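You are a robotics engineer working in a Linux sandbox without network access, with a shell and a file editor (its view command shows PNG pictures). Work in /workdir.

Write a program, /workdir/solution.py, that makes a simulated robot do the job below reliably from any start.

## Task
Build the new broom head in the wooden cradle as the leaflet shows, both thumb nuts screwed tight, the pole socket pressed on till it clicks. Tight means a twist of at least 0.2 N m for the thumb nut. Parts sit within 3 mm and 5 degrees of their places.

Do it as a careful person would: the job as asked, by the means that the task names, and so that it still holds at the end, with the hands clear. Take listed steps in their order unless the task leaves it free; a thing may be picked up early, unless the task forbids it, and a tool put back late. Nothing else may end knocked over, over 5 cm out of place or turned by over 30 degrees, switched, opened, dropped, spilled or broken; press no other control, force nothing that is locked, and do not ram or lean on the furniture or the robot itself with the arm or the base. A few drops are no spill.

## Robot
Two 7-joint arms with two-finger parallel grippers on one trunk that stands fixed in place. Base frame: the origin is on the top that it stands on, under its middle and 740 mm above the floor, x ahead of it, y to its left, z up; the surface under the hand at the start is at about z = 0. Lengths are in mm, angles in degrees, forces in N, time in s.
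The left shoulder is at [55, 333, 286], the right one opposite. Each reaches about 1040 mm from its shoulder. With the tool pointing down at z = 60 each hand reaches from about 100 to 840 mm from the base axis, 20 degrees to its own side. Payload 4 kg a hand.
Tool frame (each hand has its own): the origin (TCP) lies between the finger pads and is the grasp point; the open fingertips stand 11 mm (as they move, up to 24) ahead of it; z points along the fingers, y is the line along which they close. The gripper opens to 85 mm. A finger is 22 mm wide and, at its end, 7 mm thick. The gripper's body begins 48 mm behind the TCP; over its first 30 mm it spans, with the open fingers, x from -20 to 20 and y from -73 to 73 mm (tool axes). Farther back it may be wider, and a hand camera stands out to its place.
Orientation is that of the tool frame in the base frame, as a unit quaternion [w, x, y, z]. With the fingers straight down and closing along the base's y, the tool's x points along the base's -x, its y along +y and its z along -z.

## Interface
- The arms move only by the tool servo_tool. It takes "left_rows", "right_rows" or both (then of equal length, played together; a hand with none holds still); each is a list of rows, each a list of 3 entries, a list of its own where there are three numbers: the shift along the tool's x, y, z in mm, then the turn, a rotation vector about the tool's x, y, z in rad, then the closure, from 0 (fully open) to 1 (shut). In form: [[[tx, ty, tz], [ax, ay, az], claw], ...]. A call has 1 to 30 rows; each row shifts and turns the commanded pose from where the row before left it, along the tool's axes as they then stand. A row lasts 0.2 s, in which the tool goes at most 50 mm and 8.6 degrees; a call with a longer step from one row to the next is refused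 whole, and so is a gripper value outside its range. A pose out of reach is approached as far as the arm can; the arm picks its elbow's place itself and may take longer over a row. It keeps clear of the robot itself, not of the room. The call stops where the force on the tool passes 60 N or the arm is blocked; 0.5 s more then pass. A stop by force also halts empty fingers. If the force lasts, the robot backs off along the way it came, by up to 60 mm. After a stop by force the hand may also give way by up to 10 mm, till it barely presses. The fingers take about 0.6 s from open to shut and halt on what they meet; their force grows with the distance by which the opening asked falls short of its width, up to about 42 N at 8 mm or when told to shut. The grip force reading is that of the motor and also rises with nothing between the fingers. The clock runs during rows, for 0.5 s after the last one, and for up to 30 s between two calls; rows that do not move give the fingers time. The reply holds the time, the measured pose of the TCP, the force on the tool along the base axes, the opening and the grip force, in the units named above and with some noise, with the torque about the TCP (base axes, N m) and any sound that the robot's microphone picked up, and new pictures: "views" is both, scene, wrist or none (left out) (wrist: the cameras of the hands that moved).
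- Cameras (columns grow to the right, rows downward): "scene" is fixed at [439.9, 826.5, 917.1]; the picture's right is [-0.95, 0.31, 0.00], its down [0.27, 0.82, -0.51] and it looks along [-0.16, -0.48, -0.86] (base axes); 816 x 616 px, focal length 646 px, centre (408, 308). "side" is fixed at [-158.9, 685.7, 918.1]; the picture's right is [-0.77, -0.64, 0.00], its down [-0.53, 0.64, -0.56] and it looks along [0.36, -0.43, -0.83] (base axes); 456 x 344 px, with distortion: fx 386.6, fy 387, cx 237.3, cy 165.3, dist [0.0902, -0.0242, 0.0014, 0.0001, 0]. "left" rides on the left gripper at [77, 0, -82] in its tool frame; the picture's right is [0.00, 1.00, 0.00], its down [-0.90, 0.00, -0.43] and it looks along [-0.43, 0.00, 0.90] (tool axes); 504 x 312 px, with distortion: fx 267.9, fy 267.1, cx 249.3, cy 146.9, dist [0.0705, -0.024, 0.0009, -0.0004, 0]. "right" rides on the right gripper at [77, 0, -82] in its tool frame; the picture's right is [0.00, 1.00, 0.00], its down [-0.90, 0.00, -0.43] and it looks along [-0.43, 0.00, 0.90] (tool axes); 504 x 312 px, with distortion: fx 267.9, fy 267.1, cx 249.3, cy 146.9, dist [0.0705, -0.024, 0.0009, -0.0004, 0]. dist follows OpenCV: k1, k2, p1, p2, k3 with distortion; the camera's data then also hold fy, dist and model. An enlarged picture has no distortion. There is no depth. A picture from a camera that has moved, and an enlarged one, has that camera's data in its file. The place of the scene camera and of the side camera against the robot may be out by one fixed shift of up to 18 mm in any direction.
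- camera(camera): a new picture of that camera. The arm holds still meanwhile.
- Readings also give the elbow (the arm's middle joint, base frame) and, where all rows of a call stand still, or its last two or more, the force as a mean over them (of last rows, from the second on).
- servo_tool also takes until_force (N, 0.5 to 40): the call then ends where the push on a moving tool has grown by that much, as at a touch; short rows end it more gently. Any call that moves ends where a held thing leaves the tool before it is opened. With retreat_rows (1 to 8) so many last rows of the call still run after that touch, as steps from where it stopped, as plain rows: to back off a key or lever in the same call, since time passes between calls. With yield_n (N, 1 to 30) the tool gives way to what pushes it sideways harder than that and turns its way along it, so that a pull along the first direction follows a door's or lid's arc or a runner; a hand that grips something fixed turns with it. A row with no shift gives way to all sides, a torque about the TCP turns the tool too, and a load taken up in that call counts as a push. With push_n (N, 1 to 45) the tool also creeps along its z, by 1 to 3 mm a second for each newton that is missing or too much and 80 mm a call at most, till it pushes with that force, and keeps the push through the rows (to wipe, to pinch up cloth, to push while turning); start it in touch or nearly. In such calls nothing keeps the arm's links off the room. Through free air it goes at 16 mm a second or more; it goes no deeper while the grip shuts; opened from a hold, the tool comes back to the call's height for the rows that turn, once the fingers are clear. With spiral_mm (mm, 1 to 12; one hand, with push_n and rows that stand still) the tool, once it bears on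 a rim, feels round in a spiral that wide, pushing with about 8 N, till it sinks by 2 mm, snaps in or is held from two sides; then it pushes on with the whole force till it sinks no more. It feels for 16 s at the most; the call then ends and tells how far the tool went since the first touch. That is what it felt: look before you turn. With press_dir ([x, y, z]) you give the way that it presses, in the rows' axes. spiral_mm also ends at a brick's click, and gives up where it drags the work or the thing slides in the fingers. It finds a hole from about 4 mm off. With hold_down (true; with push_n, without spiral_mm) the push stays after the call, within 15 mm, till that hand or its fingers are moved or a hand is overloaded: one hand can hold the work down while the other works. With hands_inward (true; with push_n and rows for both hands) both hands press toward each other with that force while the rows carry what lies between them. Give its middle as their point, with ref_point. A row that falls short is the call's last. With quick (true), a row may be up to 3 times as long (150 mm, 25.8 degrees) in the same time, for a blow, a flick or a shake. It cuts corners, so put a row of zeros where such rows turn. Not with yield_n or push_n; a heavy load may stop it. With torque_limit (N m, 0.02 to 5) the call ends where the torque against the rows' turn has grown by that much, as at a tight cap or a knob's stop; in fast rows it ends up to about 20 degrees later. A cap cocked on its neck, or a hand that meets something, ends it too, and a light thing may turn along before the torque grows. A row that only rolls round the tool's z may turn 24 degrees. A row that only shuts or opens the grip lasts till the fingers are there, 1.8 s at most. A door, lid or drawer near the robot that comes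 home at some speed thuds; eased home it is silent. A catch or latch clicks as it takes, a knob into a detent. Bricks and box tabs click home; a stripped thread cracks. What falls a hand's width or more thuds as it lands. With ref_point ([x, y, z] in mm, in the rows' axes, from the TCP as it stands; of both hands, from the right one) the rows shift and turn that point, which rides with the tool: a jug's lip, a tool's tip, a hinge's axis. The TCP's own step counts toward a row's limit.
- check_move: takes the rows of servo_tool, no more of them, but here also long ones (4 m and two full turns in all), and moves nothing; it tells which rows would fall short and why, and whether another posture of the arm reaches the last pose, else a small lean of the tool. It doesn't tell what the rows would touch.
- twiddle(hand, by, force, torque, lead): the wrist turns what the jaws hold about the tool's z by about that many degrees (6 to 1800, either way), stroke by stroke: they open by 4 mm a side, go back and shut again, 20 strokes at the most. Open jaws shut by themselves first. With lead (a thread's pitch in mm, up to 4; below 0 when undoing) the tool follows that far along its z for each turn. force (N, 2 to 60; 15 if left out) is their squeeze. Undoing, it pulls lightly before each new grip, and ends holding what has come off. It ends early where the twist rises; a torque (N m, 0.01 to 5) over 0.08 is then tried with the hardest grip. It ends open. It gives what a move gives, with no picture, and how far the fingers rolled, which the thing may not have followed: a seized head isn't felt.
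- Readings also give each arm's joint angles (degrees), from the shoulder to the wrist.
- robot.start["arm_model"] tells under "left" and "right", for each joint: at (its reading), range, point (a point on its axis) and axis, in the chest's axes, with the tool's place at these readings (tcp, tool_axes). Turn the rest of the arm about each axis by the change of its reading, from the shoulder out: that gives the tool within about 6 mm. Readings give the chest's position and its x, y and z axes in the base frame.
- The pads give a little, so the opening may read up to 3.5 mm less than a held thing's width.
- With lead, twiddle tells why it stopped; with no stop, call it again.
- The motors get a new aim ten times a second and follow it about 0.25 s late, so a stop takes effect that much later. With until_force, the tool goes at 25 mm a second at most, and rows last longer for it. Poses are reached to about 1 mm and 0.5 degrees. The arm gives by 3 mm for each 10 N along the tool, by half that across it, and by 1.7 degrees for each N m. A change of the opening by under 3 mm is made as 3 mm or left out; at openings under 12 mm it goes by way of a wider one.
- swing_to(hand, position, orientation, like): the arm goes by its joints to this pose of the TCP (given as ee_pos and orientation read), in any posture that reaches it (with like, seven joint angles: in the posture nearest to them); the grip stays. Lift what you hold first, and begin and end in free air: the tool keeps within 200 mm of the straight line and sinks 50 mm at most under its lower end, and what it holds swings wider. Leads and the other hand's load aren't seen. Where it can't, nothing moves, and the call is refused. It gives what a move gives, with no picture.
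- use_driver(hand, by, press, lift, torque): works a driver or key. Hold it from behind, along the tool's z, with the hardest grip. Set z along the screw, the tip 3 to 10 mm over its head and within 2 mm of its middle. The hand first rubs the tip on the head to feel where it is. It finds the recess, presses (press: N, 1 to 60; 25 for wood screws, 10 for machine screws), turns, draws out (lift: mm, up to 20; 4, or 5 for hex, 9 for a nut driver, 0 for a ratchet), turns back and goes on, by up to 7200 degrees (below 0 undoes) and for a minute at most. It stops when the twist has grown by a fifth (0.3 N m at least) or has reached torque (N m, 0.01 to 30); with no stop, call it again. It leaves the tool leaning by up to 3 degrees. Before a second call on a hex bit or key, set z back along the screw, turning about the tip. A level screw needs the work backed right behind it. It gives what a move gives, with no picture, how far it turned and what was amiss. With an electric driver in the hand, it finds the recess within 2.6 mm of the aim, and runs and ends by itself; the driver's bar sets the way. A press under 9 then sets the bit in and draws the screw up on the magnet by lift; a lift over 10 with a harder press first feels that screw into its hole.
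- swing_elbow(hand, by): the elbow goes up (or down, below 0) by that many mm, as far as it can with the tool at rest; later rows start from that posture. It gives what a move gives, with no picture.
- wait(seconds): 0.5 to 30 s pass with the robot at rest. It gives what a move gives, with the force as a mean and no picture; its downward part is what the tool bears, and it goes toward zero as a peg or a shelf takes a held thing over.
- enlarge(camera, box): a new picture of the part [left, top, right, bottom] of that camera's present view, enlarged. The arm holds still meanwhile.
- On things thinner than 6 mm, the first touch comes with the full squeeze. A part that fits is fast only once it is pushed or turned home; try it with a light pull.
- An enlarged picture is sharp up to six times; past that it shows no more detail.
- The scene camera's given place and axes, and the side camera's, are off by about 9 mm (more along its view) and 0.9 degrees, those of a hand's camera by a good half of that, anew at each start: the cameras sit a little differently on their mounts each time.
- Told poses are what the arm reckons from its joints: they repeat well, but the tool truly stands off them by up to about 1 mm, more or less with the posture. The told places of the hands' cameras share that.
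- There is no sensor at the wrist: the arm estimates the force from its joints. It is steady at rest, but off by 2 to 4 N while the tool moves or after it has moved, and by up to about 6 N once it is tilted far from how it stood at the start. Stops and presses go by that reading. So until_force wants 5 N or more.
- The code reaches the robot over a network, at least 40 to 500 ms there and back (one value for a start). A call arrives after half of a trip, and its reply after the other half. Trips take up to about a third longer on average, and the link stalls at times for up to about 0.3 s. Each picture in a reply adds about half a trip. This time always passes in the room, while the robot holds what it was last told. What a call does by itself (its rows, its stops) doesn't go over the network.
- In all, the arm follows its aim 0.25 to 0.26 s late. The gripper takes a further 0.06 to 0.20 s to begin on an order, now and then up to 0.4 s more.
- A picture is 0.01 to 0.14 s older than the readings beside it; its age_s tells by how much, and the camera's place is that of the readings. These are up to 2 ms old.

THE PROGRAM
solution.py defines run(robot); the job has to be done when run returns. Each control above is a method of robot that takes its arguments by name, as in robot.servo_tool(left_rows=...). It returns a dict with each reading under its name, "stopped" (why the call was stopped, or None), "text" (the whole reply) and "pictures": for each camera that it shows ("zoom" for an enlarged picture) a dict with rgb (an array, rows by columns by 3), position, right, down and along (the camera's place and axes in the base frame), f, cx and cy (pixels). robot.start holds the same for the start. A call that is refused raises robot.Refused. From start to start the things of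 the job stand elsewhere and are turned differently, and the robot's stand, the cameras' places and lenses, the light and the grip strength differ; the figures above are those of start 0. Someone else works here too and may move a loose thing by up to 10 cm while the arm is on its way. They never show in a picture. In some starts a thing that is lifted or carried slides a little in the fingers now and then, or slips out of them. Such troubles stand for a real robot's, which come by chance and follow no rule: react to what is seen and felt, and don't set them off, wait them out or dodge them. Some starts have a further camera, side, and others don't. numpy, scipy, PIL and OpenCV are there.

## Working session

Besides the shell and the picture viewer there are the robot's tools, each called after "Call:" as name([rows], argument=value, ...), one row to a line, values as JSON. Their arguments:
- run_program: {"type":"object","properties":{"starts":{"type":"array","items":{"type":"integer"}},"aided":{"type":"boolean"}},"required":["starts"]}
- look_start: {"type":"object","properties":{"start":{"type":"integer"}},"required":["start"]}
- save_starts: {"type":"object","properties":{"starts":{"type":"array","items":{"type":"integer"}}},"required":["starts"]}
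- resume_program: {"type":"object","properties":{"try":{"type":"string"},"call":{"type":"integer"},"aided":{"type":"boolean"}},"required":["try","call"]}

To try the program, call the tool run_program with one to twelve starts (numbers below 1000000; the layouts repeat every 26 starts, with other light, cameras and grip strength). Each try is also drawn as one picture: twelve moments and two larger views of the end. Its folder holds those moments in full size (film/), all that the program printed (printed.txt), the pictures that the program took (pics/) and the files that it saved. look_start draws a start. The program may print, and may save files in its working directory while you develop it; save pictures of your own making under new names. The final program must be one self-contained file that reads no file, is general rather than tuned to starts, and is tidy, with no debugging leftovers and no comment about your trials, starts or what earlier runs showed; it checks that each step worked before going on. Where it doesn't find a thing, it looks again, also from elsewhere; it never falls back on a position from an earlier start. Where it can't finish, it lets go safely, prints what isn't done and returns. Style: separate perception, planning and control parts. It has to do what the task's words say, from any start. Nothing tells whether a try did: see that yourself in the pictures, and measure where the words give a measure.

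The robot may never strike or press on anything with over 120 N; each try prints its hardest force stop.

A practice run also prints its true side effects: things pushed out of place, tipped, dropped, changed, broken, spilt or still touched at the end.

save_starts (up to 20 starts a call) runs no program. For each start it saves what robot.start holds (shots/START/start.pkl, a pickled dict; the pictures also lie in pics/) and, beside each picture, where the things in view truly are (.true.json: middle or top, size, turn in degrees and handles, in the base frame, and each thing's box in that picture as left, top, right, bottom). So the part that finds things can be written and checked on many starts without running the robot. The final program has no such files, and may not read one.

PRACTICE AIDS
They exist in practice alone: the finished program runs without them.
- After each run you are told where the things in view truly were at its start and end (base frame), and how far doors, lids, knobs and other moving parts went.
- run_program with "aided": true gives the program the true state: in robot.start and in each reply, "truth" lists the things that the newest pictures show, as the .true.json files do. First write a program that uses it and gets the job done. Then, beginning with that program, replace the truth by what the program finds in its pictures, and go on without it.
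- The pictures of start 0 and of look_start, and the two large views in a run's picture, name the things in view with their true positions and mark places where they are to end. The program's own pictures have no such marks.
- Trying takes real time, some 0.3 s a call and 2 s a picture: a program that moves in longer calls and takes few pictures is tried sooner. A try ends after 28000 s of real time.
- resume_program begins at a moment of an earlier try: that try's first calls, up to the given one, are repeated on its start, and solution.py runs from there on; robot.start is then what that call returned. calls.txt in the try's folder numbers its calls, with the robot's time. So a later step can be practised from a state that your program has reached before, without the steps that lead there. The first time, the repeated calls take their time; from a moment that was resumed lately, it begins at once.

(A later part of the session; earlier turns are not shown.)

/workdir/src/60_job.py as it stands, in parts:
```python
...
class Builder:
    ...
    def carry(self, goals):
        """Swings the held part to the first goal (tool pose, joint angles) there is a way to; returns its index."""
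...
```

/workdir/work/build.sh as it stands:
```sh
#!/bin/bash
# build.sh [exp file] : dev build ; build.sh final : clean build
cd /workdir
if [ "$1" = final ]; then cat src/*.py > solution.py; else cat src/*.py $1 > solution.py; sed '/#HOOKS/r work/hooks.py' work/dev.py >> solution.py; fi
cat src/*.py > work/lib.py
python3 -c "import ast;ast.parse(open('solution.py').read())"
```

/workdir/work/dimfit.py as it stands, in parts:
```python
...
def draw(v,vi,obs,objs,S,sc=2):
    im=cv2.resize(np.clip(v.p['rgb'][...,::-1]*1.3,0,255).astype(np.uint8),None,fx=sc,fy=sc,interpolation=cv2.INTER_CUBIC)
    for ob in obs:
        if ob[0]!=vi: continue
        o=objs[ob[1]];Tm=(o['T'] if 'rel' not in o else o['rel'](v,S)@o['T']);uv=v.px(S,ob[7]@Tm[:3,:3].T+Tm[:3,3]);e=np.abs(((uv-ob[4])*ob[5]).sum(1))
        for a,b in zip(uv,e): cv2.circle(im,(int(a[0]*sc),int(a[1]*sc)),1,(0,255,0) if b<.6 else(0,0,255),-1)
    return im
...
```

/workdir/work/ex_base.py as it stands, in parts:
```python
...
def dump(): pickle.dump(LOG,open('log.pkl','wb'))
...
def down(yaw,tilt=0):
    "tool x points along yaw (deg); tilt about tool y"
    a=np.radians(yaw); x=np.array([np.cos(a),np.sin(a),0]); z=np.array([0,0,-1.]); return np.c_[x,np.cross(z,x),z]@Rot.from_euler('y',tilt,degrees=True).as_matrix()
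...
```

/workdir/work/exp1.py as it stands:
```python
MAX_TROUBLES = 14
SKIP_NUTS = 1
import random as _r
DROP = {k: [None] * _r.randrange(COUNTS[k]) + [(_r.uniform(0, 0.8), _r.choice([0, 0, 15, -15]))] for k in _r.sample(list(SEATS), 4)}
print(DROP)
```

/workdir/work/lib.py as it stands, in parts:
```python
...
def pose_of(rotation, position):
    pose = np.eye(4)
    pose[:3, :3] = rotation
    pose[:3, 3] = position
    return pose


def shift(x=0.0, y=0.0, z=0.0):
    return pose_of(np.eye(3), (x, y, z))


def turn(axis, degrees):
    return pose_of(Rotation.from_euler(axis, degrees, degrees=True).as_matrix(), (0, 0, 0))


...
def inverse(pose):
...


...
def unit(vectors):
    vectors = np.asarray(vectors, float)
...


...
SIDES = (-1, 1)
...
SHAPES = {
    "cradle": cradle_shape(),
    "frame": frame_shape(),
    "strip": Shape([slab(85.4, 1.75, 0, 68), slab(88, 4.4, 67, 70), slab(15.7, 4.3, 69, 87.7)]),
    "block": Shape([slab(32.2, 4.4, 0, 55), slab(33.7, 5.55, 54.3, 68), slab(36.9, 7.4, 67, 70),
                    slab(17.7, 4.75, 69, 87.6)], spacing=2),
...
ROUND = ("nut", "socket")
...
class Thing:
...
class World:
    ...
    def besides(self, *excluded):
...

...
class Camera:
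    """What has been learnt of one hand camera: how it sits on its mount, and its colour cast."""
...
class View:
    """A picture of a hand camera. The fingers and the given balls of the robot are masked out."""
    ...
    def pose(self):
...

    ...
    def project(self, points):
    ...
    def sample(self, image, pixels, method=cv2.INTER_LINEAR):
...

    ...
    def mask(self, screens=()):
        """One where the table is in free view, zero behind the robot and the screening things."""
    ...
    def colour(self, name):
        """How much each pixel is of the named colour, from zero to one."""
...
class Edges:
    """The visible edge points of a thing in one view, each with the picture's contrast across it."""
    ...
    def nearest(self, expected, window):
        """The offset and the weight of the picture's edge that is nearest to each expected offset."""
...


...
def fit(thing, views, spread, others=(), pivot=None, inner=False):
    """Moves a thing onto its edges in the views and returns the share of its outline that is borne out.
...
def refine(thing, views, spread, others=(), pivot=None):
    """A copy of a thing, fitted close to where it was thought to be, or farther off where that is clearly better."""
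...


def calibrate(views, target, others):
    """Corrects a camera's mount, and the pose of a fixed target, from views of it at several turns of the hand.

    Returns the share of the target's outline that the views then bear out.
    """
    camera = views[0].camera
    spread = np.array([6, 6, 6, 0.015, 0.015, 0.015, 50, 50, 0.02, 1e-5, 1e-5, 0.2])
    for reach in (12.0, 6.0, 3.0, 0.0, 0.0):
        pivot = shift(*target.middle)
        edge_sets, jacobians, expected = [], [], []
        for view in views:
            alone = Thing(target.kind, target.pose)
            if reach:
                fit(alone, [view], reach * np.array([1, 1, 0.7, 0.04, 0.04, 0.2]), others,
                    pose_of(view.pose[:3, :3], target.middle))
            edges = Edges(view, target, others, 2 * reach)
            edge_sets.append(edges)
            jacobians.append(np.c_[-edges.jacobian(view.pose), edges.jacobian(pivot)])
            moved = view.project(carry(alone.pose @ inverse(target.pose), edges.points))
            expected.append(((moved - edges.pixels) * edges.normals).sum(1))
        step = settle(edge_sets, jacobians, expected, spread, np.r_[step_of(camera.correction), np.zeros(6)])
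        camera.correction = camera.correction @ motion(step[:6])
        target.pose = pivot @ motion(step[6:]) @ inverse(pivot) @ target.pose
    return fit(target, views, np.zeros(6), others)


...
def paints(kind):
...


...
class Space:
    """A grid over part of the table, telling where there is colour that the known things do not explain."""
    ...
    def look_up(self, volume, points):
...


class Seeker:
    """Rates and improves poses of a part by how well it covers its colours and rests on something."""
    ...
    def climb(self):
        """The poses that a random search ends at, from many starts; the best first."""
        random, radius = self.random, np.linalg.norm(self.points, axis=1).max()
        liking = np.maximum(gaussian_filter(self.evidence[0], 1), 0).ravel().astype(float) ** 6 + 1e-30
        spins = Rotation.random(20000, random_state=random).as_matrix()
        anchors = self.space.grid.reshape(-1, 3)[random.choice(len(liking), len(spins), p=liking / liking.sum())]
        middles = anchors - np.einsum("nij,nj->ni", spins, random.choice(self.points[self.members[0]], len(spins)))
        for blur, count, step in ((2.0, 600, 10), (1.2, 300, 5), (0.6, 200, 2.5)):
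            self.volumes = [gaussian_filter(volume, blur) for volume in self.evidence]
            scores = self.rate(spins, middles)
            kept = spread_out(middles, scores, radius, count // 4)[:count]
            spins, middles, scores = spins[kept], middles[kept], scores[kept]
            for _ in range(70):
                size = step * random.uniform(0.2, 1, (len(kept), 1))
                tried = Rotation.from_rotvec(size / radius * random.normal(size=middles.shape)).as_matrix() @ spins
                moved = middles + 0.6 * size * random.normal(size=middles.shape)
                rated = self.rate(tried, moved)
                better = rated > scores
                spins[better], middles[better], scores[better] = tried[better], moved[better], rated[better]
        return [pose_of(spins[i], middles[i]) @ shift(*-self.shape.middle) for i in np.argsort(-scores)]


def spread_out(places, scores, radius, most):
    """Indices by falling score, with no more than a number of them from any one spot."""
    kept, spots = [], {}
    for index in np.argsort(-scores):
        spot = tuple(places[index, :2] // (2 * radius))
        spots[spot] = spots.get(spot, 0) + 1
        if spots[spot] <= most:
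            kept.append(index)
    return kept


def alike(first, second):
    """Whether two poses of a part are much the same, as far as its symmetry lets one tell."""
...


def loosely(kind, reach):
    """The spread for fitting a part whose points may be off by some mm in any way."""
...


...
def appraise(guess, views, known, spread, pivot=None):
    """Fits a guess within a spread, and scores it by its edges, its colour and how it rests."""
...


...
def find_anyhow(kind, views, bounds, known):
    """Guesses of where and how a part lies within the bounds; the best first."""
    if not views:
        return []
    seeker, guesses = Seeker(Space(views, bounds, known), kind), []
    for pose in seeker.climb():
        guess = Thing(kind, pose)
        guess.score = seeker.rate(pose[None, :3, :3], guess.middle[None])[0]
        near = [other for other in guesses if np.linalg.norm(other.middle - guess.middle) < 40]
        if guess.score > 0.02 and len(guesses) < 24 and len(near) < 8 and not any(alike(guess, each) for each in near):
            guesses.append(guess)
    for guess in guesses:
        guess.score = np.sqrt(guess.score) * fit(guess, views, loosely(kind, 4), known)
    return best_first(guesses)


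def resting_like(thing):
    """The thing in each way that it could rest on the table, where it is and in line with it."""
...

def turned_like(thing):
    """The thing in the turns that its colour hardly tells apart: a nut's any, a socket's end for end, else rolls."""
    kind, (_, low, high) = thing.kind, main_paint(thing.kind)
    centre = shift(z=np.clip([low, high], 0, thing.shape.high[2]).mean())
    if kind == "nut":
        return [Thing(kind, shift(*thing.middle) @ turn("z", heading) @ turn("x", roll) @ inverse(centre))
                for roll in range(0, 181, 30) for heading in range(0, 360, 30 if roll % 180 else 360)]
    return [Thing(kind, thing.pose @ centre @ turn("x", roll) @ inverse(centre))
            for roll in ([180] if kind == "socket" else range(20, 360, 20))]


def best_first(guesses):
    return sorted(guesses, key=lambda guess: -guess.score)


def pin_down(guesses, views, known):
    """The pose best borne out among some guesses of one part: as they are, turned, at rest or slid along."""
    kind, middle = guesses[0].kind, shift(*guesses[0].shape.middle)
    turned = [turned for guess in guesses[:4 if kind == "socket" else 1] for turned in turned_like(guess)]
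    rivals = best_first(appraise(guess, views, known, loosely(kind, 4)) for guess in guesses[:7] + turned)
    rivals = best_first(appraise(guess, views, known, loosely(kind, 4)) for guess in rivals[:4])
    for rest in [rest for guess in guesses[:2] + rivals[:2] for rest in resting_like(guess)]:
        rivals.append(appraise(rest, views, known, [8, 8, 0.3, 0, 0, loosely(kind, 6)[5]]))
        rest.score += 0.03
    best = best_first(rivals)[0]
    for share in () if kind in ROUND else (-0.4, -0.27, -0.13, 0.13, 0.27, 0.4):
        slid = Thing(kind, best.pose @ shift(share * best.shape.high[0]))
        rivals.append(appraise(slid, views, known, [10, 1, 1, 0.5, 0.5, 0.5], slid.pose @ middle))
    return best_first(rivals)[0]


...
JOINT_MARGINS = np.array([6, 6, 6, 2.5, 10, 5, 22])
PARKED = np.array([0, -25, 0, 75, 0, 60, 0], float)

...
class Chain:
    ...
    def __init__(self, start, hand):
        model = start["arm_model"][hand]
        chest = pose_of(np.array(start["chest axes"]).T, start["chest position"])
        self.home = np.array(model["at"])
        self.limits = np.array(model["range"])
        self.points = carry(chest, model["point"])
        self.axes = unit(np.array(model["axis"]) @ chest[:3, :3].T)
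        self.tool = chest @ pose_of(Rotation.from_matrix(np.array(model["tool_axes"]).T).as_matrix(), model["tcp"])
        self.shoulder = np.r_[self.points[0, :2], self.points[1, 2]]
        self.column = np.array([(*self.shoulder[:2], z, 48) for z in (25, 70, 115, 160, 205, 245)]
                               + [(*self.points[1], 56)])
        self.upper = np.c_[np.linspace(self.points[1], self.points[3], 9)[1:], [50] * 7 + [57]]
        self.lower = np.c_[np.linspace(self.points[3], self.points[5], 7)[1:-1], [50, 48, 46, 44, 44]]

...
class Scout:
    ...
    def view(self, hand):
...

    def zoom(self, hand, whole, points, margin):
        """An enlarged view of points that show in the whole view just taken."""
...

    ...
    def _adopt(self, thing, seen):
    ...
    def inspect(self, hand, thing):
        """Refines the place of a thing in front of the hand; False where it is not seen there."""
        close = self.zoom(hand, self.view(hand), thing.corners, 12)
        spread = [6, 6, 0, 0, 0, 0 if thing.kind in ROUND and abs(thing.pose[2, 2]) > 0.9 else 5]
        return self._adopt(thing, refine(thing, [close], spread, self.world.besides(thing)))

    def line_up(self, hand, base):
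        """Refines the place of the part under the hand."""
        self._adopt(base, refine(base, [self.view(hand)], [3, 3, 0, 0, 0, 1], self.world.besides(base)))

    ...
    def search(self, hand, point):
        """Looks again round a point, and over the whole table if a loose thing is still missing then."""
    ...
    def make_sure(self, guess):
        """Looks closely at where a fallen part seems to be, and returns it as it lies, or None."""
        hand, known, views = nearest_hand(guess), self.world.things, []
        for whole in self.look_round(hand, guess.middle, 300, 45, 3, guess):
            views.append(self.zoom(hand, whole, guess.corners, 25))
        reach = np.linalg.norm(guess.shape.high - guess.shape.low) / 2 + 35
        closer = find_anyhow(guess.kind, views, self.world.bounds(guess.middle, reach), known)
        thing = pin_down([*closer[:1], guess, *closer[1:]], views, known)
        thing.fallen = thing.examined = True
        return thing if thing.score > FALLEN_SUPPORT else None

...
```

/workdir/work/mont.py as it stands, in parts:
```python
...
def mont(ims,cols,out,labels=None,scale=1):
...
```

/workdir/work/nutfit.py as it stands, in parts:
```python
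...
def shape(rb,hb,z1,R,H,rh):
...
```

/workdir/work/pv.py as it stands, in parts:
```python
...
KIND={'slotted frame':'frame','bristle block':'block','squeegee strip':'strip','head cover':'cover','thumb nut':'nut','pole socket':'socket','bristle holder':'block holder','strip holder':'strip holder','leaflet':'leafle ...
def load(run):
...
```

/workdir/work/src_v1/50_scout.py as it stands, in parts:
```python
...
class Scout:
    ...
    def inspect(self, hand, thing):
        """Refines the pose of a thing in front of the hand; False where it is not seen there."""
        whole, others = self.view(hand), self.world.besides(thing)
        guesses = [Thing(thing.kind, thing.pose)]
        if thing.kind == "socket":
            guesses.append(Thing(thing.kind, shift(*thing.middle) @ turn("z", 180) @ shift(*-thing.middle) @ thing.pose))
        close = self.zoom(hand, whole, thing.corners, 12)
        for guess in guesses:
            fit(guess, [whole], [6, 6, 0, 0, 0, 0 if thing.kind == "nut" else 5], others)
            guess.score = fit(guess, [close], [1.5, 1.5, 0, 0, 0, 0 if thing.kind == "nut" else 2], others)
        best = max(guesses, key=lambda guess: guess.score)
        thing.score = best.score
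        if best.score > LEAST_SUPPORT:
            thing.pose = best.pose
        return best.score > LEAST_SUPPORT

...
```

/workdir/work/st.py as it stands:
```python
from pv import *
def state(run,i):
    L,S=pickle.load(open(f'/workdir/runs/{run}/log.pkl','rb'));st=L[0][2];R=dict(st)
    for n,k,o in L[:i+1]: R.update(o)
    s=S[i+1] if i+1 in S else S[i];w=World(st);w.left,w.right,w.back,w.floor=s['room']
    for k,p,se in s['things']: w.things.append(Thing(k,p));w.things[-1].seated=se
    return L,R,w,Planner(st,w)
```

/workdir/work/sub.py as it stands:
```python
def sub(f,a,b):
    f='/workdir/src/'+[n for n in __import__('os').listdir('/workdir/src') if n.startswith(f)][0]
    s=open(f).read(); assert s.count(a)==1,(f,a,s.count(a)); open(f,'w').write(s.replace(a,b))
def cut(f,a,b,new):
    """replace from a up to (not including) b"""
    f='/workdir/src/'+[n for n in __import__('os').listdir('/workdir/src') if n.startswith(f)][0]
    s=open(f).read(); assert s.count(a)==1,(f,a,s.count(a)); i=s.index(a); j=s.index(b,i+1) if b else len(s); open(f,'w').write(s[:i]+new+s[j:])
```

```bash
cd /workdir/work; python3 - <<'E'
from sub import *
sub('30','''        self.limits = np.array(model["range"])
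''','''        self.limits = np.array(model["range"])
        self.limits[1, 0] = -SHOULDER_LEAN
''')
sub('30','''PARKED =''','''SHOULDER_LEAN = 56  # leaning farther back, the arm may take a posture of its own in a swing
PARKED =''')
E
./build.sh work/exp1.py; cat > es.py <<'E'
from st import *
import re
def end_support(thing, view, others):
    edges = Edges(view, thing, others, 0)
    telling = np.abs(unit(edges.slopes) @ thing.pose[:3, 2 if thing.kind=='socket' else 0]) > 0.5
    weights = edges.nearest(np.zeros(len(edges.points)), max(1.0, 0.5*edges.scale))[1][telling & edges.outline]
    return weights.mean() if len(weights) else np.nan, len(weights)
res={}
for run in ('035_start275','035_start276','035_start277','035_start279','035_start289'):
    L,views,_=load(run);V={v.i:v for v in views if v.zoom}
    for l in open(f'../runs/{run}/notes.txt'):
        m=re.match(r'\[(\d+)\] inspect (\w+) \w True sup \S+ mid \[(.*?)\]',l)
        if not m or int(m[1]) not in {v.i for v in views}: continue
        v=[x for x in views if x.i==int(m[1])][0];mid=np.array(m[3].split(),float)
        t=min((t for t in v.things if t.kind==m[2]),key=lambda t:np.linalg.norm(t.middle-mid));oth=[o for o in v.things if o is not t]
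        if t.kind=='nut': continue
        row=[]
        for d in (0,12,-20,35,-60):
            g=Thing(t.kind,t.pose@(shift(z=d) if t.kind=='socket' else shift(d)));g=refine(g,[v],[6,6,0,0,0,5],oth);row+=[g.score,*end_support(g,v,oth)]
        res.setdefault(t.kind,[]).append(row)
    del L,views,V
for k,r in res.items():
    r=np.array(r);print(k,len(r),'true sup',np.sort(r[:,0])[:3],'end',np.sort(r[:,1])[:6],'n',np.sort(r[:,2])[:3])
    f=r[:,3:].reshape(-1,3);f=f[f[:,0]>.45];print('   false passing',len(f),'of',4*len(r),'end',np.sort(f[:,1])[::-1][:12])
E
python3 es.py
```

```text
frame 36 true sup [0.61 0.61 0.62] end [0.38 0.39 0.49 0.5  0.51 0.53] n [23. 23. 25.]
   false passing 132 of 144 end [ nan  nan  nan  nan  nan 0.52 0.49 0.48 0.43 0.43 0.43 0.42]
strip 20 true sup [0.59 0.65 0.75] end [0.43 0.67 0.73 0.74 0.78 0.85] n [5. 5. 5.]
   false passing 70 of 80 end [0.59 0.57 0.55 0.49 0.49 0.45 0.35 0.33 0.33 0.32 0.28 0.27]
block 44 true sup [0.62 0.69 0.69] end [0.72 0.72 0.73 0.74 0.75 0.76] n [15. 17. 17.]
   false passing 140 of 176 end [0.64 0.64 0.62 0.61 0.59 0.59 0.58 0.57 0.57 0.57 0.56 0.55]
cover 18 true sup [0.66 0.72 0.72] end [0.34 0.37 0.54 0.57 0.61 0.63] n [12. 12. 18.]
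   false passing 72 of 72 end [0.66 0.5  0.45 0.45 0.44 0.41 0.4  0.4  0.37 0.34 0.33 0.3 ]
socket 24 true sup [0.52 0.55 0.6 ] end [0.67 0.67 0.68 0.76 0.76 0.76] n [20. 20. 20.]
   false passing 17 of 96 end [0.43 0.4  0.36 0.33 0.32 0.3  0.29 0.29 0.28 0.27 0.19 0.13]
```

```bash
cd /workdir/work; cat > es.py <<'E'
from st import *
import re
def slid(thing, view, others, inner):
    scores = [fit(Thing(thing.kind, thing.pose @ shift(along)), [view], [6, 1, 0, 0, 0, 0.5], others, thing.pose, inner) for along in range(-96, 97, 12)]
    return max(scores[:7]+scores[10:]) - scores[8]
res={}
for run in ('035_start275','035_start276','035_start277','035_start279','035_start289'):
    L,views,_=load(run)
    for l in open(f'../runs/{run}/notes.txt'):
        m=re.match(r'\[(\d+)\] inspect (frame|cover) \w True sup \S+ mid \[(.*?)\]',l)
        if not m or int(m[1]) not in {v.i for v in views}: continue
        v=[x for x in views if x.i<=int(m[1]) and not x.zoom][-1];mid=np.array(m[3].split(),float)
        t=min((t for t in v.things if t.kind==m[2]),key=lambda t:np.linalg.norm(t.middle-mid));oth=[o for o in v.things if o is not t]
        row=[];t0=time.time()
        for d in (0,-25,45,-70):
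            g=Thing(t.kind,t.pose@shift(d));g=refine(g,[v],[6,6,0,0,0,5],oth);row+=[[slid(g,v,oth,False),slid(g,v,oth,True)]]
        res.setdefault(t.kind,[]).append(row)
    del L,views
print((time.time()-t0)/8)
for k,r in res.items():
    r=np.array(r)
    for j in (0,1): print(k,j,len(r),'true',np.sort(r[:,0,j])[::-1][:5],'false pct',np.percentile(r[:,1:,j],[0,5,10,25,50]))
E
python3 es.py
```

```text
0.2251046895980835
frame 0 36 true [-0.04 -0.04 -0.05 -0.05 -0.06] false pct [0.01 0.08 0.09 0.14 0.18]
frame 1 36 true [-0.04 -0.05 -0.06 -0.06 -0.07] false pct [0.01 0.09 0.12 0.15 0.18]
cover 0 18 true [-0.02 -0.02 -0.04 -0.04 -0.04] false pct [-0.02  0.05  0.11  0.14  0.18]
cover 1 18 true [-0.03 -0.04 -0.04 -0.05 -0.05] false pct [0.04 0.1  0.13 0.19 0.22]
```

```bash
cd /workdir/work; python3 - <<'E'
from sub import *
sub('20','''def calibrate(views, target, others):''','''def seems_slid(thing, view, others):
    """Whether the edges of a long thing are borne out better some way along its length."""
    def score(along):
        slid = Thing(thing.kind, thing.pose @ shift(along))
        return fit(slid, [view], [6, 1, 0, 0, 0, 0.5], others, thing.pose, inner=True)

    return max(score(side * along) for side in SIDES for along in range(24, 100, 12)) > score(0) + 0.05


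def calibrate(views, target, others):''')
cut('50','''        close = self.zoom(hand, self.view(hand), thing.corners, 12)''','''    def line_up''','''        whole, others = self.view(hand), self.world.besides(thing)
        spread = [6, 6, 0, 0, 0, 0 if thing.kind in ROUND and abs(thing.pose[2, 2]) > 0.9 else 5]
        seen = refine(thing, [self.zoom(hand, whole, thing.corners, 12)], spread, others)
        return not (thing.kind in ("frame", "cover") and seems_slid(seen, whole, others)) and self._adopt(thing, seen)

''')
E
./build.sh work/exp1.py; cat ff.py; python3 - <<'E'
from st import *
ims=[]
for run,a,b in (('035_start276',96,102),('035_start278',86,93)):
    L,views,_=load(run)
    vs=[v for v in views if a<=v.i<=b and not v.zoom][:3]
    ims+=[cv2.resize(draw(v,[]),(504,312)) for v in vs]
    ims+=[(np.stack([v.colour('paper'),v.colour('wood')*.5,v.colour('orange')],-1)*255).astype(np.uint8) for v in vs]
    del L,views
mont(ims,3,'/workdir/work/m.png',[str(i) for i in range(len(ims))],1.0)
E
```

```text
"""offline regression of make_sure and of the first guess over all logged finds"""
from st import *
import re; DONE=set()
for run in sys.argv[1:]:
    L,views,_=load(run); last=0
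    for l in open(f'/workdir/runs/{run}/notes.txt'):
        m=re.match(r'\[(\d+)\] make_sure \[(.*?)\] -> (\S+)',l)
        if not m: continue
        i=int(m[1]); mid=np.array([float(x) for x in m[2].split()])
        nxt=open(f'/workdir/runs/{run}/notes.txt').read().split(l)[1]; kind=(re.search(r'find_fallen (\w+)',nxt) or [0,'nut'])[1]
        vs=[v for v in views if max(last,i-16)<v.i<=i and hasattr(v,'things') and 285<np.linalg.norm(v.eye-mid)<315]; last=i
        zs=[v for j,v in enumerate(vs) if v.zoom or j+1==len(vs) or not vs[j+1].zoom]
        if not zs or abs(mid[1])>620 or mid[0]>700 or (run,kind,*(mid//15)) in DONE: continue
        DONE.add((run,kind,*(mid//15)))
        known=zs[-1].things; w=World(L[0][2]); w.left,w.right,w.back=900,-900,700
        g=Thing(kind,shift(*mid-SHAPES[kind].middle)); reach=np.linalg.norm(g.shape.high-g.shape.low)/2+35
        t0=time.time(); c=find_anyhow(kind,zs,w.bounds(mid,reach),known); t=pin_down([*c[:1],g,*c[1:]],zs,known)
        T=[x for v in views if abs(v.i-i)<16 for x in v.truth if KIND.get(x['name'])==kind]
        x=min(T,key=lambda x:np.linalg.norm(t.middle-x['centre'])) if T else dict(centre=np.nan,tilt=None)
        print(run,i,kind,len(zs),'was',m[3],'now %.2f'%t.score,'col %.2f'%colour_share(t,zs,known),(x['centre']-t.middle).round(0),x['tilt'],'%.0f'%np.degrees(np.arccos(np.clip(t.pose[2,2],-1,1))),'%.0fs'%(time.time()-t0))
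```

View /workdir/work/m.png

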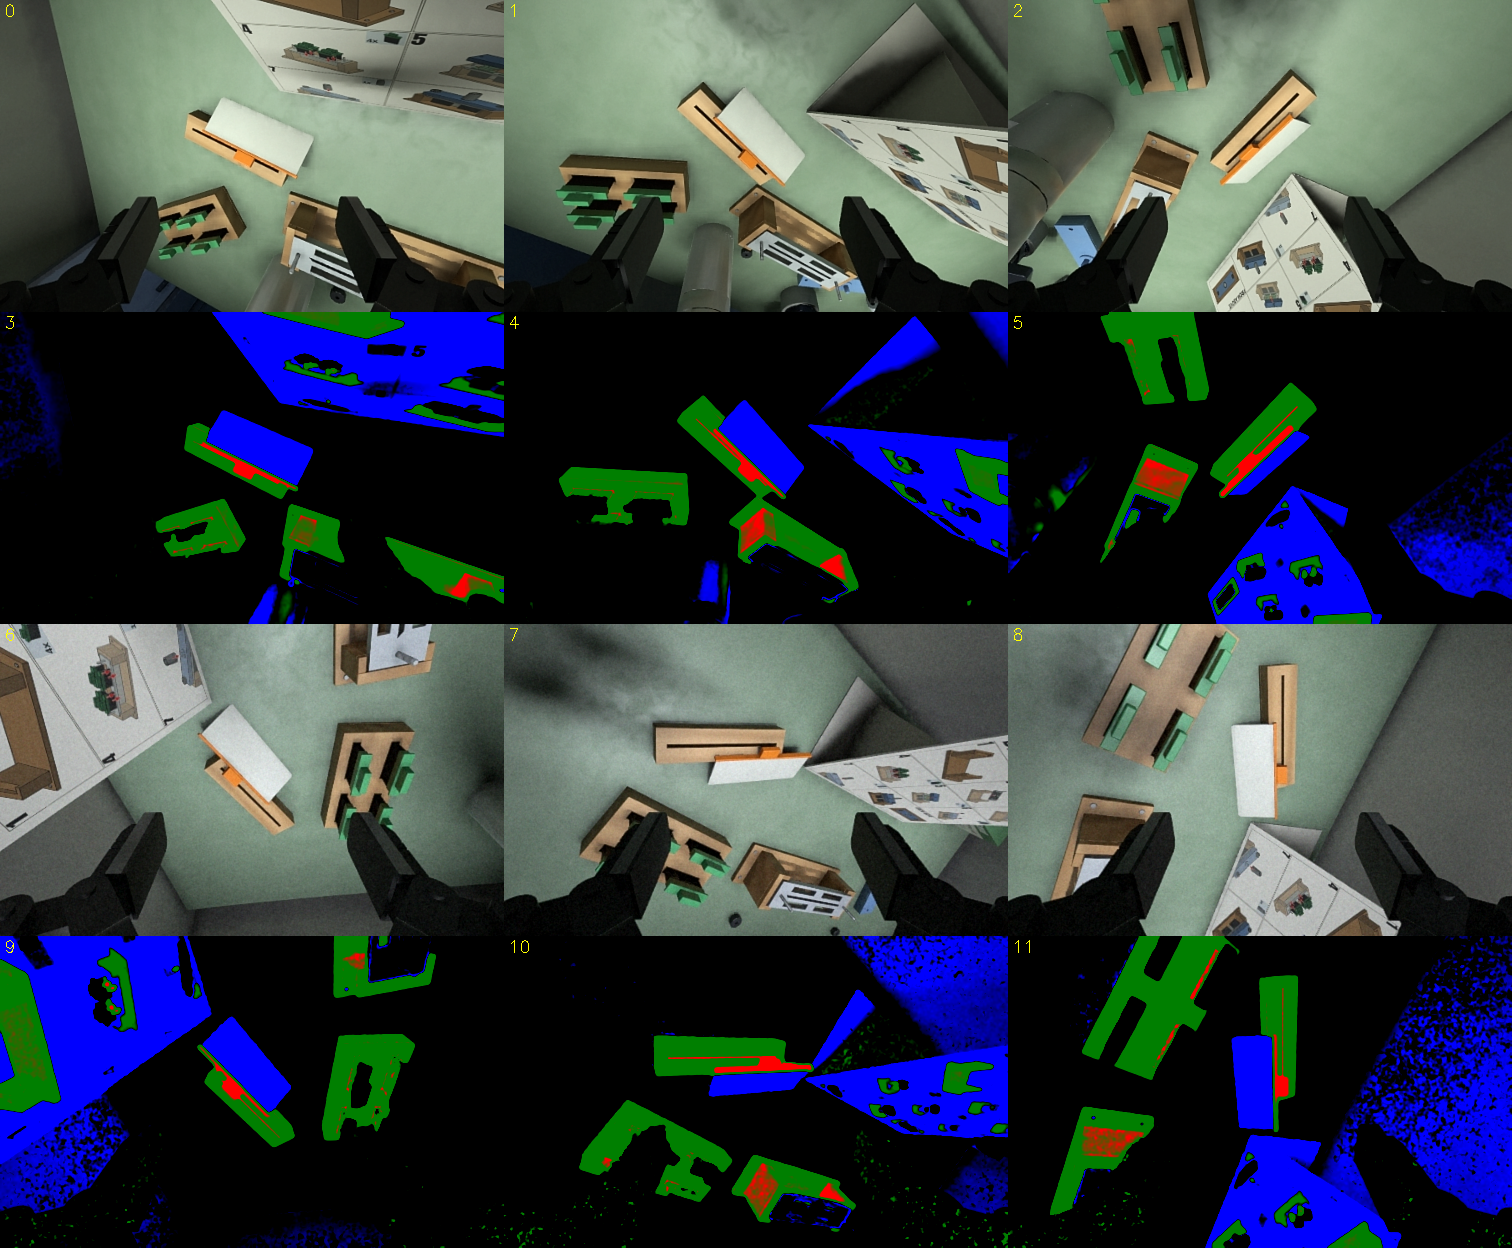

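```bash
cd /workdir/work; cat > cases.py <<'E'
"""extract small cases (views + known + true pose) for the fallen finder from logs: cases.py RUN..."""
from st import *
import re,os
os.makedirs('cases',exist_ok=True)
for run in sys.argv[1:]:
    L,views,_=load(run);txt=open(f'/workdir/runs/{run}/notes.txt').read();last=0;first=True
    for m in re.finditer(r'\[(\d+)\] (?:make_sure \[(.*?)\] -> (\S+)|(find_fallen)|let_go|examine)',txt):
        i=int(m[1])
        if not m[2]: last=i;first=True;continue
        mid=np.array(m[2].split(),float);kind=(re.search(r'find_fallen (\w+)',txt[m.end():]) or [0,'TROUBLE'])[1]
        vs=[v for v in views if last<v.i<=i and hasattr(v,'things')];last=i
        near=[v for v in vs if v.i>i-16 and 285<np.linalg.norm(v.eye-mid)<315]
        zs=[v for j,v in enumerate(near) if v.zoom or j+1==len(near) or not near[j+1].zoom]
        far=[v for v in vs if v not in near and not v.zoom][-3:] if first else [];first=False
        T=[x for v in views if abs(v.i-i)<12 for x in v.truth if KIND.get(x['name'])==kind]
        if not zs or kind=='TROUBLE': continue
        x=min(T,key=lambda x:np.linalg.norm(mid-x['centre'])) if T else None
        if x and any(np.linalg.norm(t.middle-x['centre'])<8 for t in zs[-1].things if t.kind==kind): x=None
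        def pack(v):
            n,k,o=L[v.i];return dict(p=list(o['pictures'].values())[0],tool=v.tool,w=v.w,robot=v.robot,corr=v.camera.correction,gains=v.camera.gains)
        pickle.dump(dict(kind=kind,mid=mid,was=m[3],near=[pack(v) for v in zs],far=[pack(v) for v in far],known=[(t.kind,t.pose) for t in zs[-1].things],truth=x),open(f'cases/{kind}_{run.split("start")[1]}_{i}.pkl','wb'))
    del L,views,vs,near,zs,far
E
cat > lc.py <<'E'
from pv import *
def case(name):
    c=pickle.load(open(name if '/' in name else f'cases/{name}.pkl','rb'))
    def un(d):
        cam=Camera();cam.correction,cam.gains=d['corr'],d['gains'];v=View(d['p'],cam,d['tool'],d['w'],d['robot']);v.rgb=d['p']['rgb'];return v
    c['near'],c['far']=[un(d) for d in c['near']],[un(d) for d in c['far']];c['known']=[Thing(*k) for k in c['known']];return c
def bounds(p,r): return (max(0,p[0]-r),min(700,p[0]+r),p[1]-r,p[1]+r)
def tilt(t): return np.degrees(np.arccos(np.clip(t.pose[2,2],-1,1)))
E
for r in 275 276 277 278 279 289; do python3 cases.py 035_start$r; done; ls cases | wc -l; du -sh cases; python3 - <<'E'
from lc import *
c=case('strip_278_361');g=find_anyhow('strip',c['near'],bounds(c['mid'],133),c['known']);T=pin_down(g,c['near'],c['known']);print(T.middle,T.score,c['truth'])
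for n in ('strip_278_102','strip_278_134','strip_278_265'):
  c=case(n)
  for vs in (c['far'],c['near']):
    s=Seeker(Space(vs,bounds(c['mid'],133),c['known']),'strip');P=s.climb()
    def parts(t):
        p=carry(t.pose,s.points+s.shape.middle);return [round(float(s.space.look_up(v,p[m]).mean()),2) for v,m in zip(s.volumes,s.members)]
    print(n,len(vs),'true',parts(T),[(parts(Thing('strip',p)),int(np.linalg.norm(Thing('strip',p).middle-T.middle)),int(tilt(Thing('strip',p)))) for p in P[:40:10]])
E
```

```text
84
165M	cases
[472.93 189.68   3.46] 0.31446743 {'name': 'squeegee strip', 'centre': [487.0, 152.0, 23.0], 'size': [176.0, 9.0, 88.0], 'yaw': -63.0, 'tilt': 60, 'foot_top_z': [-3.0, 49.0]}
strip_278_102 3 true [-0.04, -0.26] [([0.45, 0.01], 64, 16), ([0.4, 0.01], 75, 50), ([0.39, 0.0], 87, 24), ([0.36, 0.02], 77, 62)]
strip_278_102 3 true [-0.02, -0.26] [([0.43, 0.03], 173, 125), ([0.43, 0.0], 106, 39), ([0.36, 0.06], 39, 62), ([0.35, 0.05], 151, 121)]
strip_278_134 3 true [-0.04, -0.26] [([0.4, 0.04], 49, 60), ([0.39, 0.01], 109, 58), ([0.36, 0.03], 73, 48), ([0.36, 0.01], 59, 64)]
strip_278_134 3 true [0.04, -0.26] [([0.4, 0.05], 57, 57), ([0.3, 0.1], 101, 78), ([0.38, 0.0], 104, 110), ([0.36, -0.0], 72, 71)]
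strip_278_265 3 true [-0.01, -0.26] [([0.4, -0.0], 120, 34), ([0.38, 0.01], 178, 129), ([0.39, -0.0], 193, 150), ([0.35, 0.02], 63, 54)]
strip_278_265 3 true [0.04, -0.26] [([0.4, 0.05], 58, 57), ([0.4, 0.01], 73, 11), ([0.39, -0.0], 70, 107), ([0.38, -0.0], 72, 20)]
```

```bash
cd /workdir/work; cat >> lc.py <<'E'
def true_thing(c):
    x=c['truth'];k=c['kind']
    return best_first(appraise(Thing(k,shift(*x['centre'])@turn('z',x['yaw'])@turn('x',s*x['tilt'])@shift(*-SHAPES[k].middle)),c['near'],c['known'],loosely(k,3)) for s in (1,-1))[0]
E
python3 - <<'E'
from lc import *
for n in ('strip_278_102','strip_278_134','strip_276_120'):
  c=case(n);T=true_thing(c);print(T.score,T.middle)
  for vs in (c['far'],c['near']):
    if not vs: continue
    s=Seeker(Space(vs,bounds(c['mid'],133),c['known']),'strip');P=s.climb()
    def parts(t):
        p=carry(t.pose,s.points+s.shape.middle);return [round(float(s.space.look_up(v,p[m]).mean()),2) for v,m in zip(s.volumes,s.members)]
    print(n,len(vs),'true',parts(T),[(parts(Thing('strip',p)),int(np.linalg.norm(Thing('strip',p).middle-T.middle)),int(tilt(Thing('strip',p)))) for p in P[:20:10]],[(v.eye-T.middle).round() for v in vs])
E
```

```text
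0.76560044 [488.39 153.74  24.56]
strip_278_102 3 true [0.19, 0.07] [([0.45, 0.01], 26, 16), ([0.4, 0.01], 48, 50)] [array([ -49., -236.,  366.]), array([ 34., 261., 365.]), array([-245.,   94.,  364.])]
strip_278_102 3 true [0.26, 0.12] [([0.43, 0.03], 129, 125), ([0.43, 0.0], 67, 39)] [array([-116.,  219.,  234.]), array([  33., -182.,  234.]), array([-208.,  -45.,  235.])]
0.753299 [486.29 151.88  23.  ]
strip_278_134 3 true [0.18, 0.09] [([0.4, 0.04], 25, 60), ([0.39, 0.01], 73, 58)] [array([ 85., -10., 154.]), array([  93., -247.,  369.]), array([-276.,   57.,  367.])]
strip_278_134 3 true [0.26, 0.14] [([0.4, 0.05], 30, 57), ([0.3, 0.1], 86, 78)] [array([105., 185., 260.]), array([  36., -218.,  260.]), array([-205.,  -82.,  259.])]
0.8422884 [335.18 427.7   27.04]
strip_276_120 3 true [0.26, 0.08] [([0.43, 0.0], 58, 49), ([0.4, 0.01], 113, 118)] [array([  94., -188.,  234.]), array([192.,  79., 233.]), array([-55., 221., 234.])]
```

```bash
cd /workdir/work; python3 - <<'E'
from sub import *
cut('25','''            scores = self.rate(spins, middles)
            kept''','''def spread_out''','''            kept = spread_out(middles, self.rate(spins, middles), radius, count // 4)[:count]
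            spins, middles = wander(self.rate, spins[kept], middles[kept], step, radius, random)
        return [pose_of(spin, middle) @ shift(*-self.shape.middle) for spin, middle in zip(spins, middles)]


class Tracer:
    """Rates and improves poses of a part by how much of the border of its colours its outline follows."""

    def __init__(self, views, kind):
        self.views, self.kind, self.shape = views, kind, SHAPES[kind]
        self.random = np.random.default_rng(len(views))
        chosen = self.random.permutation(len(self.shape.points))[:160]
        heights = self.shape.points[chosen, 2]
        self.points, self.tangents = self.shape.points[chosen] - self.shape.middle, self.shape.tangents[chosen]
        self.normals = self.shape.first_normals[chosen], self.shape.second_normals[chosen]
        self.members = np.array([(low <= heights) & (heights < high) for _, low, high in paints(kind)]).T
        self.blur, self.images = 0.0, []

    def rate(self, spins, middles):
        scores = np.zeros(len(spins))
        for view, image in zip(self.views, self.images):
            rays = self.points - np.einsum("ni,nij->nj", view.eye - middles, spins)[:, None]
            first, second = (np.einsum("nkj,kj->nk", rays, normals) for normals in self.normals)
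            pose, point = np.nonzero(first * second < 0)
            outward = np.cross(self.tangents[point], unit(rays[pose, point]))
            outward *= np.sign((outward * sum(self.normals)[point]).sum(1))[:, None]
            pairs = self.points[point, None] + unit(outward)[:, None] * [[-self.blur], [self.blur]]
            seen = view.sample(image, view.project(pairs @ spins[pose].transpose(0, 2, 1) + middles[pose, None]))
            contrast = ((seen[:, 0, 1:] - seen[:, 1, 1:]) * self.members[point]).sum(1) * seen[..., 0].min(1)
            scores += np.bincount(pose, contrast * np.linalg.norm(outward, axis=1), len(spins))
        return scores

    def climb(self, guesses):
        """The guesses that a random search ends at, from the given ones and from turns of them; the best first."""
        radius = np.linalg.norm(self.points, axis=1).max()
        middles = np.resize([guess.middle for guess in guesses], (200, 3))
        spins = Rotation.random(len(middles), random_state=self.random).as_matrix()
        spins[:2 * len(guesses)] = 2 * [guess.pose[:3, :3] for guess in guesses]
        for share, count in ((1, 200), (0.5, 80), (0.2, 40)):
            self.blur, self.images = share * (2 + radius / 12), []
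            for view in self.views:
                colours = np.dstack([view.colour(colour) for colour, _, _ in paints(self.kind)])
                pixels = 0.8 * self.blur * view.focal[0] / np.linalg.norm(view.eye - middles[0])
                self.images.append(np.dstack([view.mask(), cv2.GaussianBlur(colours, (0, 0), pixels)]))
            spins, middles = wander(self.rate, spins[:count], middles[:count], 1.5 * self.blur, radius, self.random)
        return [Thing(self.kind, pose_of(spin, middle) @ shift(*-self.shape.middle))
                for spin, middle in zip(spins, middles)]


def wander(rate, spins, middles, step, radius, random):
    """Improves poses of a body with this radius by random steps of some mm, and returns them, the best first."""
    scores = rate(spins, middles)
    for _ in range(70):
        size = step * random.uniform(0.2, 1, (len(spins), 1))
        tried = Rotation.from_rotvec(size / radius * random.normal(size=middles.shape)).as_matrix() @ spins
        moved = middles + 0.6 * size * random.normal(size=middles.shape)
        rated = rate(tried, moved)
        better = rated > scores
        spins[better], middles[better], scores[better] = tried[better], moved[better], rated[better]
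    order = np.argsort(-scores)
    return spins[order], middles[order]


''')
E
./build.sh work/exp1.py; cat > tr.py <<'E'
from lc import *
for f in sorted(sum((glob.glob(f'cases/{p}*') for p in sys.argv[1:]),[])):
    c=case(f);k=c['kind'];x=c['truth'];reach=np.linalg.norm(SHAPES[k].high-SHAPES[k].low)/2+35
    if not x or np.linalg.norm(c['mid']-x['centre'])>reach: continue
    g=find_anyhow(k,c['near'],bounds(c['mid'],reach),c['known']) or [Thing(k,shift(*c['mid']))];t0=time.time();P=Tracer(c['near'],k).climb(g);t0=time.time()-t0
    ok=lambda t:np.linalg.norm(t.middle-x['centre'])<5 and abs(tilt(t)-x['tilt'])<12
    print(f[6:-4],len(c['near']),x['tilt'],'seek',[i for i,t in enumerate(g) if ok(t)][:2],'trace',[i for i,t in enumerate(P) if ok(t)][:2],sum(map(ok,P)),'%.0f/%.0f'%(np.linalg.norm(P[0].middle-x['centre']),tilt(P[0])),'%.0fs'%t0,flush=True)
E
export OMP_NUM_THREADS=1; python3 tr.py strip > a.txt & python3 tr.py block cover frame nut socket > b.txt; wait; cat a.txt b.txt
```

```text
strip_276_110 3 54 seek [] trace [0, 1] 9 1/54 4s
strip_276_120 3 54 seek [] trace [0, 1] 15 1/53 4s
strip_276_129 3 54 seek [] trace [0, 1] 12 1/53 4s
strip_276_167 3 54 seek [] trace [0, 1] 12 0/51 4s
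strip_276_176 3 54 seek [] trace [0, 1] 13 1/53 4s
strip_276_186 3 54 seek [] trace [0, 1] 12 0/55 4s
strip_277_295 2 79 seek [] trace [0, 1] 8 2/78 3s
strip_277_323 3 88 seek [] trace [0, 1] 6 2/86 4s
strip_277_333 3 88 seek [] trace [0, 1] 3 2/86 4s
strip_277_362 3 88 seek [] trace [0, 1] 3 1/89 4s
strip_278_102 3 58 seek [] trace [0, 1] 7 1/56 4s
strip_278_134 3 60 seek [] trace [0, 1] 21 1/60 4s
strip_278_144 3 60 seek [] trace [0, 1] 19 1/60 4s
strip_278_180 3 60 seek [] trace [0, 1] 17 0/59 4s
strip_278_189 3 60 seek [] trace [0, 1] 14 2/60 4s
strip_278_199 3 60 seek [] trace [0, 1] 15 1/59 4s
strip_278_208 3 60 seek [] trace [0, 1] 21 1/59 4s
strip_278_265 3 60 seek [] trace [0, 1] 15 1/61 4s
strip_278_274 3 60 seek [] trace [0, 1] 9 1/60 4s
strip_278_306 3 60 seek [] trace [0, 1] 13 1/60 4s
strip_278_316 3 60 seek [] trace [0, 1] 19 1/59 4s
strip_278_352 3 60 seek [] trace [0, 1] 20 1/59 4s
strip_278_361 3 60 seek [] trace [0, 1] 32 1/59 4s
strip_279_136 3 93 seek [] trace [0, 1] 8 1/91 4s
block_275_262 3 60 seek [0, 1] trace [0, 1] 33 1/58 4s
block_276_288 3 87 seek [] trace [0, 1] 36 1/85 4s
block_278_461 3 87 seek [0, 1] trace [0, 1] 31 1/84 4s
cover_276_467 3 32 seek [] trace [0, 5] 4 2/31 3s
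cover_278_633 3 0 seek [] trace [24] 1 11/26 3s
cover_278_732 3 0 seek [] trace [1, 16] 2 10/155 3s
cover_279_360 3 0 seek [] trace [0, 6] 6 1/1 3s
cover_289_396 3 90 seek [] trace [1, 2] 10 19/89 3s
cover_289_454 3 90 seek [0] trace [0, 1] 14 2/89 3s
frame_275_68 3 0 seek [] trace [1, 3] 5 6/4 3s
frame_275_98 3 0 seek [] trace [0, 4] 2 2/4 3s
frame_277_103 3 125 seek [0] trace [0, 1] 14 1/125 3s
frame_277_133 3 125 seek [] trace [0, 1] 11 1/125 3s
frame_277_161 3 125 seek [0] trace [0, 1] 13 1/126 3s
frame_277_188 3 125 seek [0] trace [0, 1] 3 1/127 3s
frame_277_217 3 125 seek [0, 3] trace [0, 1] 18 1/125 3s
frame_277_72 3 125 seek [0] trace [0, 1] 16 1/127 3s
frame_279_71 3 0 seek [0] trace [0, 1] 3 4/2 3s
frame_289_103 3 125 seek [0] trace [0, 1] 15 1/126 4s
frame_289_132 3 125 seek [0, 1] trace [0, 1] 18 1/125 3s
frame_289_157 2 125 seek [] trace [] 0 14/114 2s
frame_289_72 3 129 seek [0] trace [2, 3] 9 38/51 3s
nut_275_436 3 180 seek [] trace [] 0 3/3 2s
nut_275_473 3 90 seek [0, 1] trace [0, 1] 15 1/87 2s
nut_276_572 3 0 seek [] trace [0, 1] 24 1/4 2s
nut_277_636 3 0 seek [0] trace [0, 1] 24 0/4 2s
nut_289_598 3 90 seek [0, 1] trace [0, 2] 7 1/85 2s
socket_275_551 3 93 seek [0, 1] trace [4, 5] 33 1/80 1s
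socket_275_586 3 93 seek [0, 1] trace [0, 1] 25 1/95 1s
socket_275_624 3 93 seek [0, 1] trace [0, 3] 16 1/82 1s
socket_277_709 3 93 seek [0, 1] trace [0, 1] 37 1/90 1s
socket_279_488 3 93 seek [0, 1] trace [0, 1] 30 1/92 1s
socket_289_687 3 93 seek [0, 1] trace [4, 5] 20 1/78 1s
```

```bash
cd /workdir/work; python3 - <<'E'
from sub import *
sub('25','''        return [Thing(self.kind, pose_of(spin, middle) @ shift(*-self.shape.middle))
                for spin, middle in zip(spins, middles)]
''','''        ends = [Thing(self.kind, pose_of(*pair) @ shift(*-self.shape.middle)) for pair in zip(spins, middles)]
        return [end for index, end in enumerate(ends) if not any(alike(end, other) for other in ends[:index])]
''')
sub('25','''        return [pose_of(spin, middle) @ shift(*-self.shape.middle) for spin, middle in zip(spins, middles)]''',
'''        return [pose_of(*pair) @ shift(*-self.shape.middle) for pair in zip(spins, middles)]''')
cut('25','''def turned_like(thing):''','''def best_first''','''def turned_like(thing):
    """The thing in the turns that its outline hardly tells apart: any for a nut, else upside down."""
    kind, middle = thing.kind, shift(*thing.shape.middle)
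    if kind == "nut":
        return [Thing(kind, shift(*thing.middle) @ turn("z", heading) @ turn("x", roll) @ inverse(middle))
                for roll in range(0, 181, 30) for heading in range(0, 360, 30 if roll % 180 else 360)]
    return [Thing(kind, thing.pose @ middle @ turn("x", 180) @ inverse(middle))]


''')
cut('25','''    turned = [turned for guess in guesses[:4''','''        rivals.append(appraise(rest''','''    guesses = Tracer(views, kind).climb(guesses)[:5] + guesses[:4]
    turned = [turned for guess in guesses[:1 if kind == "nut" else 3] for turned in turned_like(guess)]
    rivals = best_first(appraise(guess, views, known, loosely(kind, 4)) for guess in guesses + turned)
    rivals = best_first(appraise(guess, views, known, loosely(kind, 4)) for guess in rivals[:4])
    for rest in [rest for guess in guesses[:1] + rivals[:2] for rest in resting_like(guess)]:
''')
sub('25','''as they are, turned, at rest or slid along."""''','''as they are, traced, turned, at rest or slid."""''')
sub('50','''        thing = pin_down([*closer[:1], guess, *closer[1:]], views, known)
''','''        thing = pin_down([guess, *closer], views, known)
''')
sub('50','''        reach = np.linalg.norm(guess.shape.high''','''        if not views:
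            return None
        reach = np.linalg.norm(guess.shape.high''')
E
./build.sh work/exp1.py; cat > tr.py <<'E'
from lc import *
for f in sorted(sum((glob.glob(f'cases/{p}*') for p in sys.argv[1:]),[])):
    c=case(f);k=c['kind'];x=c['truth'];reach=np.linalg.norm(SHAPES[k].high-SHAPES[k].low)/2+35
    if abs(c['mid'][1])>700: continue
    t0=time.time();g=find_anyhow(k,c['near'],bounds(c['mid'],reach),c['known']);t=pin_down([Thing(k,shift(*c['mid']-SHAPES[k].middle)),*g],c['near'],c['known'])
    ghost=not x or np.linalg.norm(c['mid']-x['centre'])>reach
    print(f[6:-4],c['was'][1:4],'>%.2f'%t.score,'GHOST %s'%t.middle.round() if ghost else 'e%.0f t%+.0f'%(np.linalg.norm(t.middle-x['centre']),tilt(t)-x['tilt']),'%.0fs'%(time.time()-t0),end=' | ',flush=True)
E
export OMP_NUM_THREADS=1; python3 tr.py strip nut socket > a.txt & timeout 570 python3 tr.py block cover frame  > b.txt; wait; cat a.txt b.txt
```

```text
nut_275_436 .86 >0.86 e1 t+0 16s | nut_275_473 .88 >0.88 e1 t+0 15s | nut_276_572 .78 >0.78 e0 t+0 17s | nut_277_636 .80 >0.80 e1 t+0 15s | nut_278_1005 one >0.20 GHOST [ 436. -286.   14.] 11s | nut_278_1210 one >0.23 GHOST [ 432. -296.   33.] 14s | nut_278_1216 .56 >0.50 GHOST [ 532. -170.   17.] 11s | nut_278_1253 one >0.61 GHOST [ 548. -175.   20.] 10s | nut_278_1262 one >0.00 GHOST [327. -82. 129.] 6s | nut_278_1271 one >0.37 GHOST [351.   5.  60.] 9s | nut_278_1306 one >0.51 GHOST [ 549. -173.   15.] 9s | nut_278_1375 one >0.26 GHOST [ 432. -295.   34.] 15s | nut_278_791 .61 >0.56 GHOST [ 531. -362.   20.] 7s | nut_278_844 one >0.31 GHOST [ 702. -481.  133.] 10s | nut_278_850 one >0.35 GHOST [ 698. -547.  128.] 11s | nut_278_941 .57 >0.58 GHOST [538.  -7.  13.] 11s | nut_278_973 .60 >0.68 GHOST [541. -14.  14.] 13s | nut_289_532 .77 >0.76 GHOST [ 575.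 -536.    8.] 12s | nut_289_598 .87 >0.87 e1 t+0 15s | socket_275_551 .90 >0.90 e1 t-0 6s | socket_275_586 .84 >0.84 e1 t-0 6s | socket_275_624 .90 >0.89 e1 t-0 6s | socket_277_709 .65 >0.65 e1 t+1 6s | socket_279_488 .77 >0.77 e1 t+0 6s | socket_289_687 .85 >0.85 e0 t-0 6s | strip_276_110 one >0.75 e2 t-1 12s | strip_276_120 one >0.84 e0 t-1 13s | strip_276_129 one >0.80 e1 t-1 12s | strip_276_167 one >0.77 e0 t-1 12s | strip_276_176 one >0.78 e0 t-1 13s | strip_276_186 .65 >0.84 e0 t-1 13s | strip_277_295 .81 >0.80 e1 t-0 10s | strip_277_323 one >0.83 e1 t-0 14s | strip_277_333 .83 >0.85 e1 t-0 14s | strip_277_362 .79 >0.79 e0 t-0 14s | strip_278_102 .59 >0.77 e1 t-0 13s | strip_278_134 one >0.75 e1 t-1 14s | strip_278_144 one >0.75 e1 t-1 12s | strip_278_180 one >0.76 e1 t-0 13s | strip_278_189 one >0.80 e1 t-1 12s | strip_278_199 one >0.76 e1 t-1 13s | strip_278_208 one >0.82 e1 t+0 12s | strip_278_265 one >0.73 e1 t-1 13s | strip_278_274 .62 >0.77 e1 t-1 13s | strip_278_306 one >0.74 e1 t-1 14s | strip_278_316 one >0.79 e1 t-0 13s | strip_278_352 one >0.76 e1 t-0 13s | strip_278_361 .79 >0.72 e2 t-0 12s | strip_279_136 .81 >0.81 e1 t-1 14s | block_275_262 .75 >0.75 e1 t-1 14s | block_276_288 .74 >0.74 e1 t+0 14s | block_278_461 .72 >0.72 e1 t+0 16s | cover_276_467 .85 >0.88 e19 t+116 15s | cover_278_633 .87 >0.87 e1 t+0 13s | cover_278_732 .79 >0.82 e1 t+0 13s | cover_279_360 .88 >0.88 e0 t+0 14s | cover_289_396 .82 >0.82 e1 t+0 14s | cover_289_454 .87 >0.87 e1 t+0 14s | frame_275_68 .85 >0.85 e1 t+0 27s | frame_275_98 .89 >0.90 e1 t+0 28s | frame_277_103 .72 >0.72 e1 t-0 29s | frame_277_133 .72 >0.72 e1 t+0 29s | frame_277_161 .74 >0.74 e1 t-0 28s | frame_277_188 .74 >0.74 e1 t-0 27s | frame_277_217 .71 >0.71 e1 t-0 28s | frame_277_72 .72 >0.73 e1 t+0 27s | frame_279_71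 .77 >0.77 e37 t+179 27s | frame_289_103 .74 >0.74 e1 t-0 30s | frame_289_132 .76 >0.76 e1 t-0 29s | frame_289_157 .72 >0.68 e1 t+2 18s | frame_289_72 .79 >0.79 e1 t-0 28s | 
```

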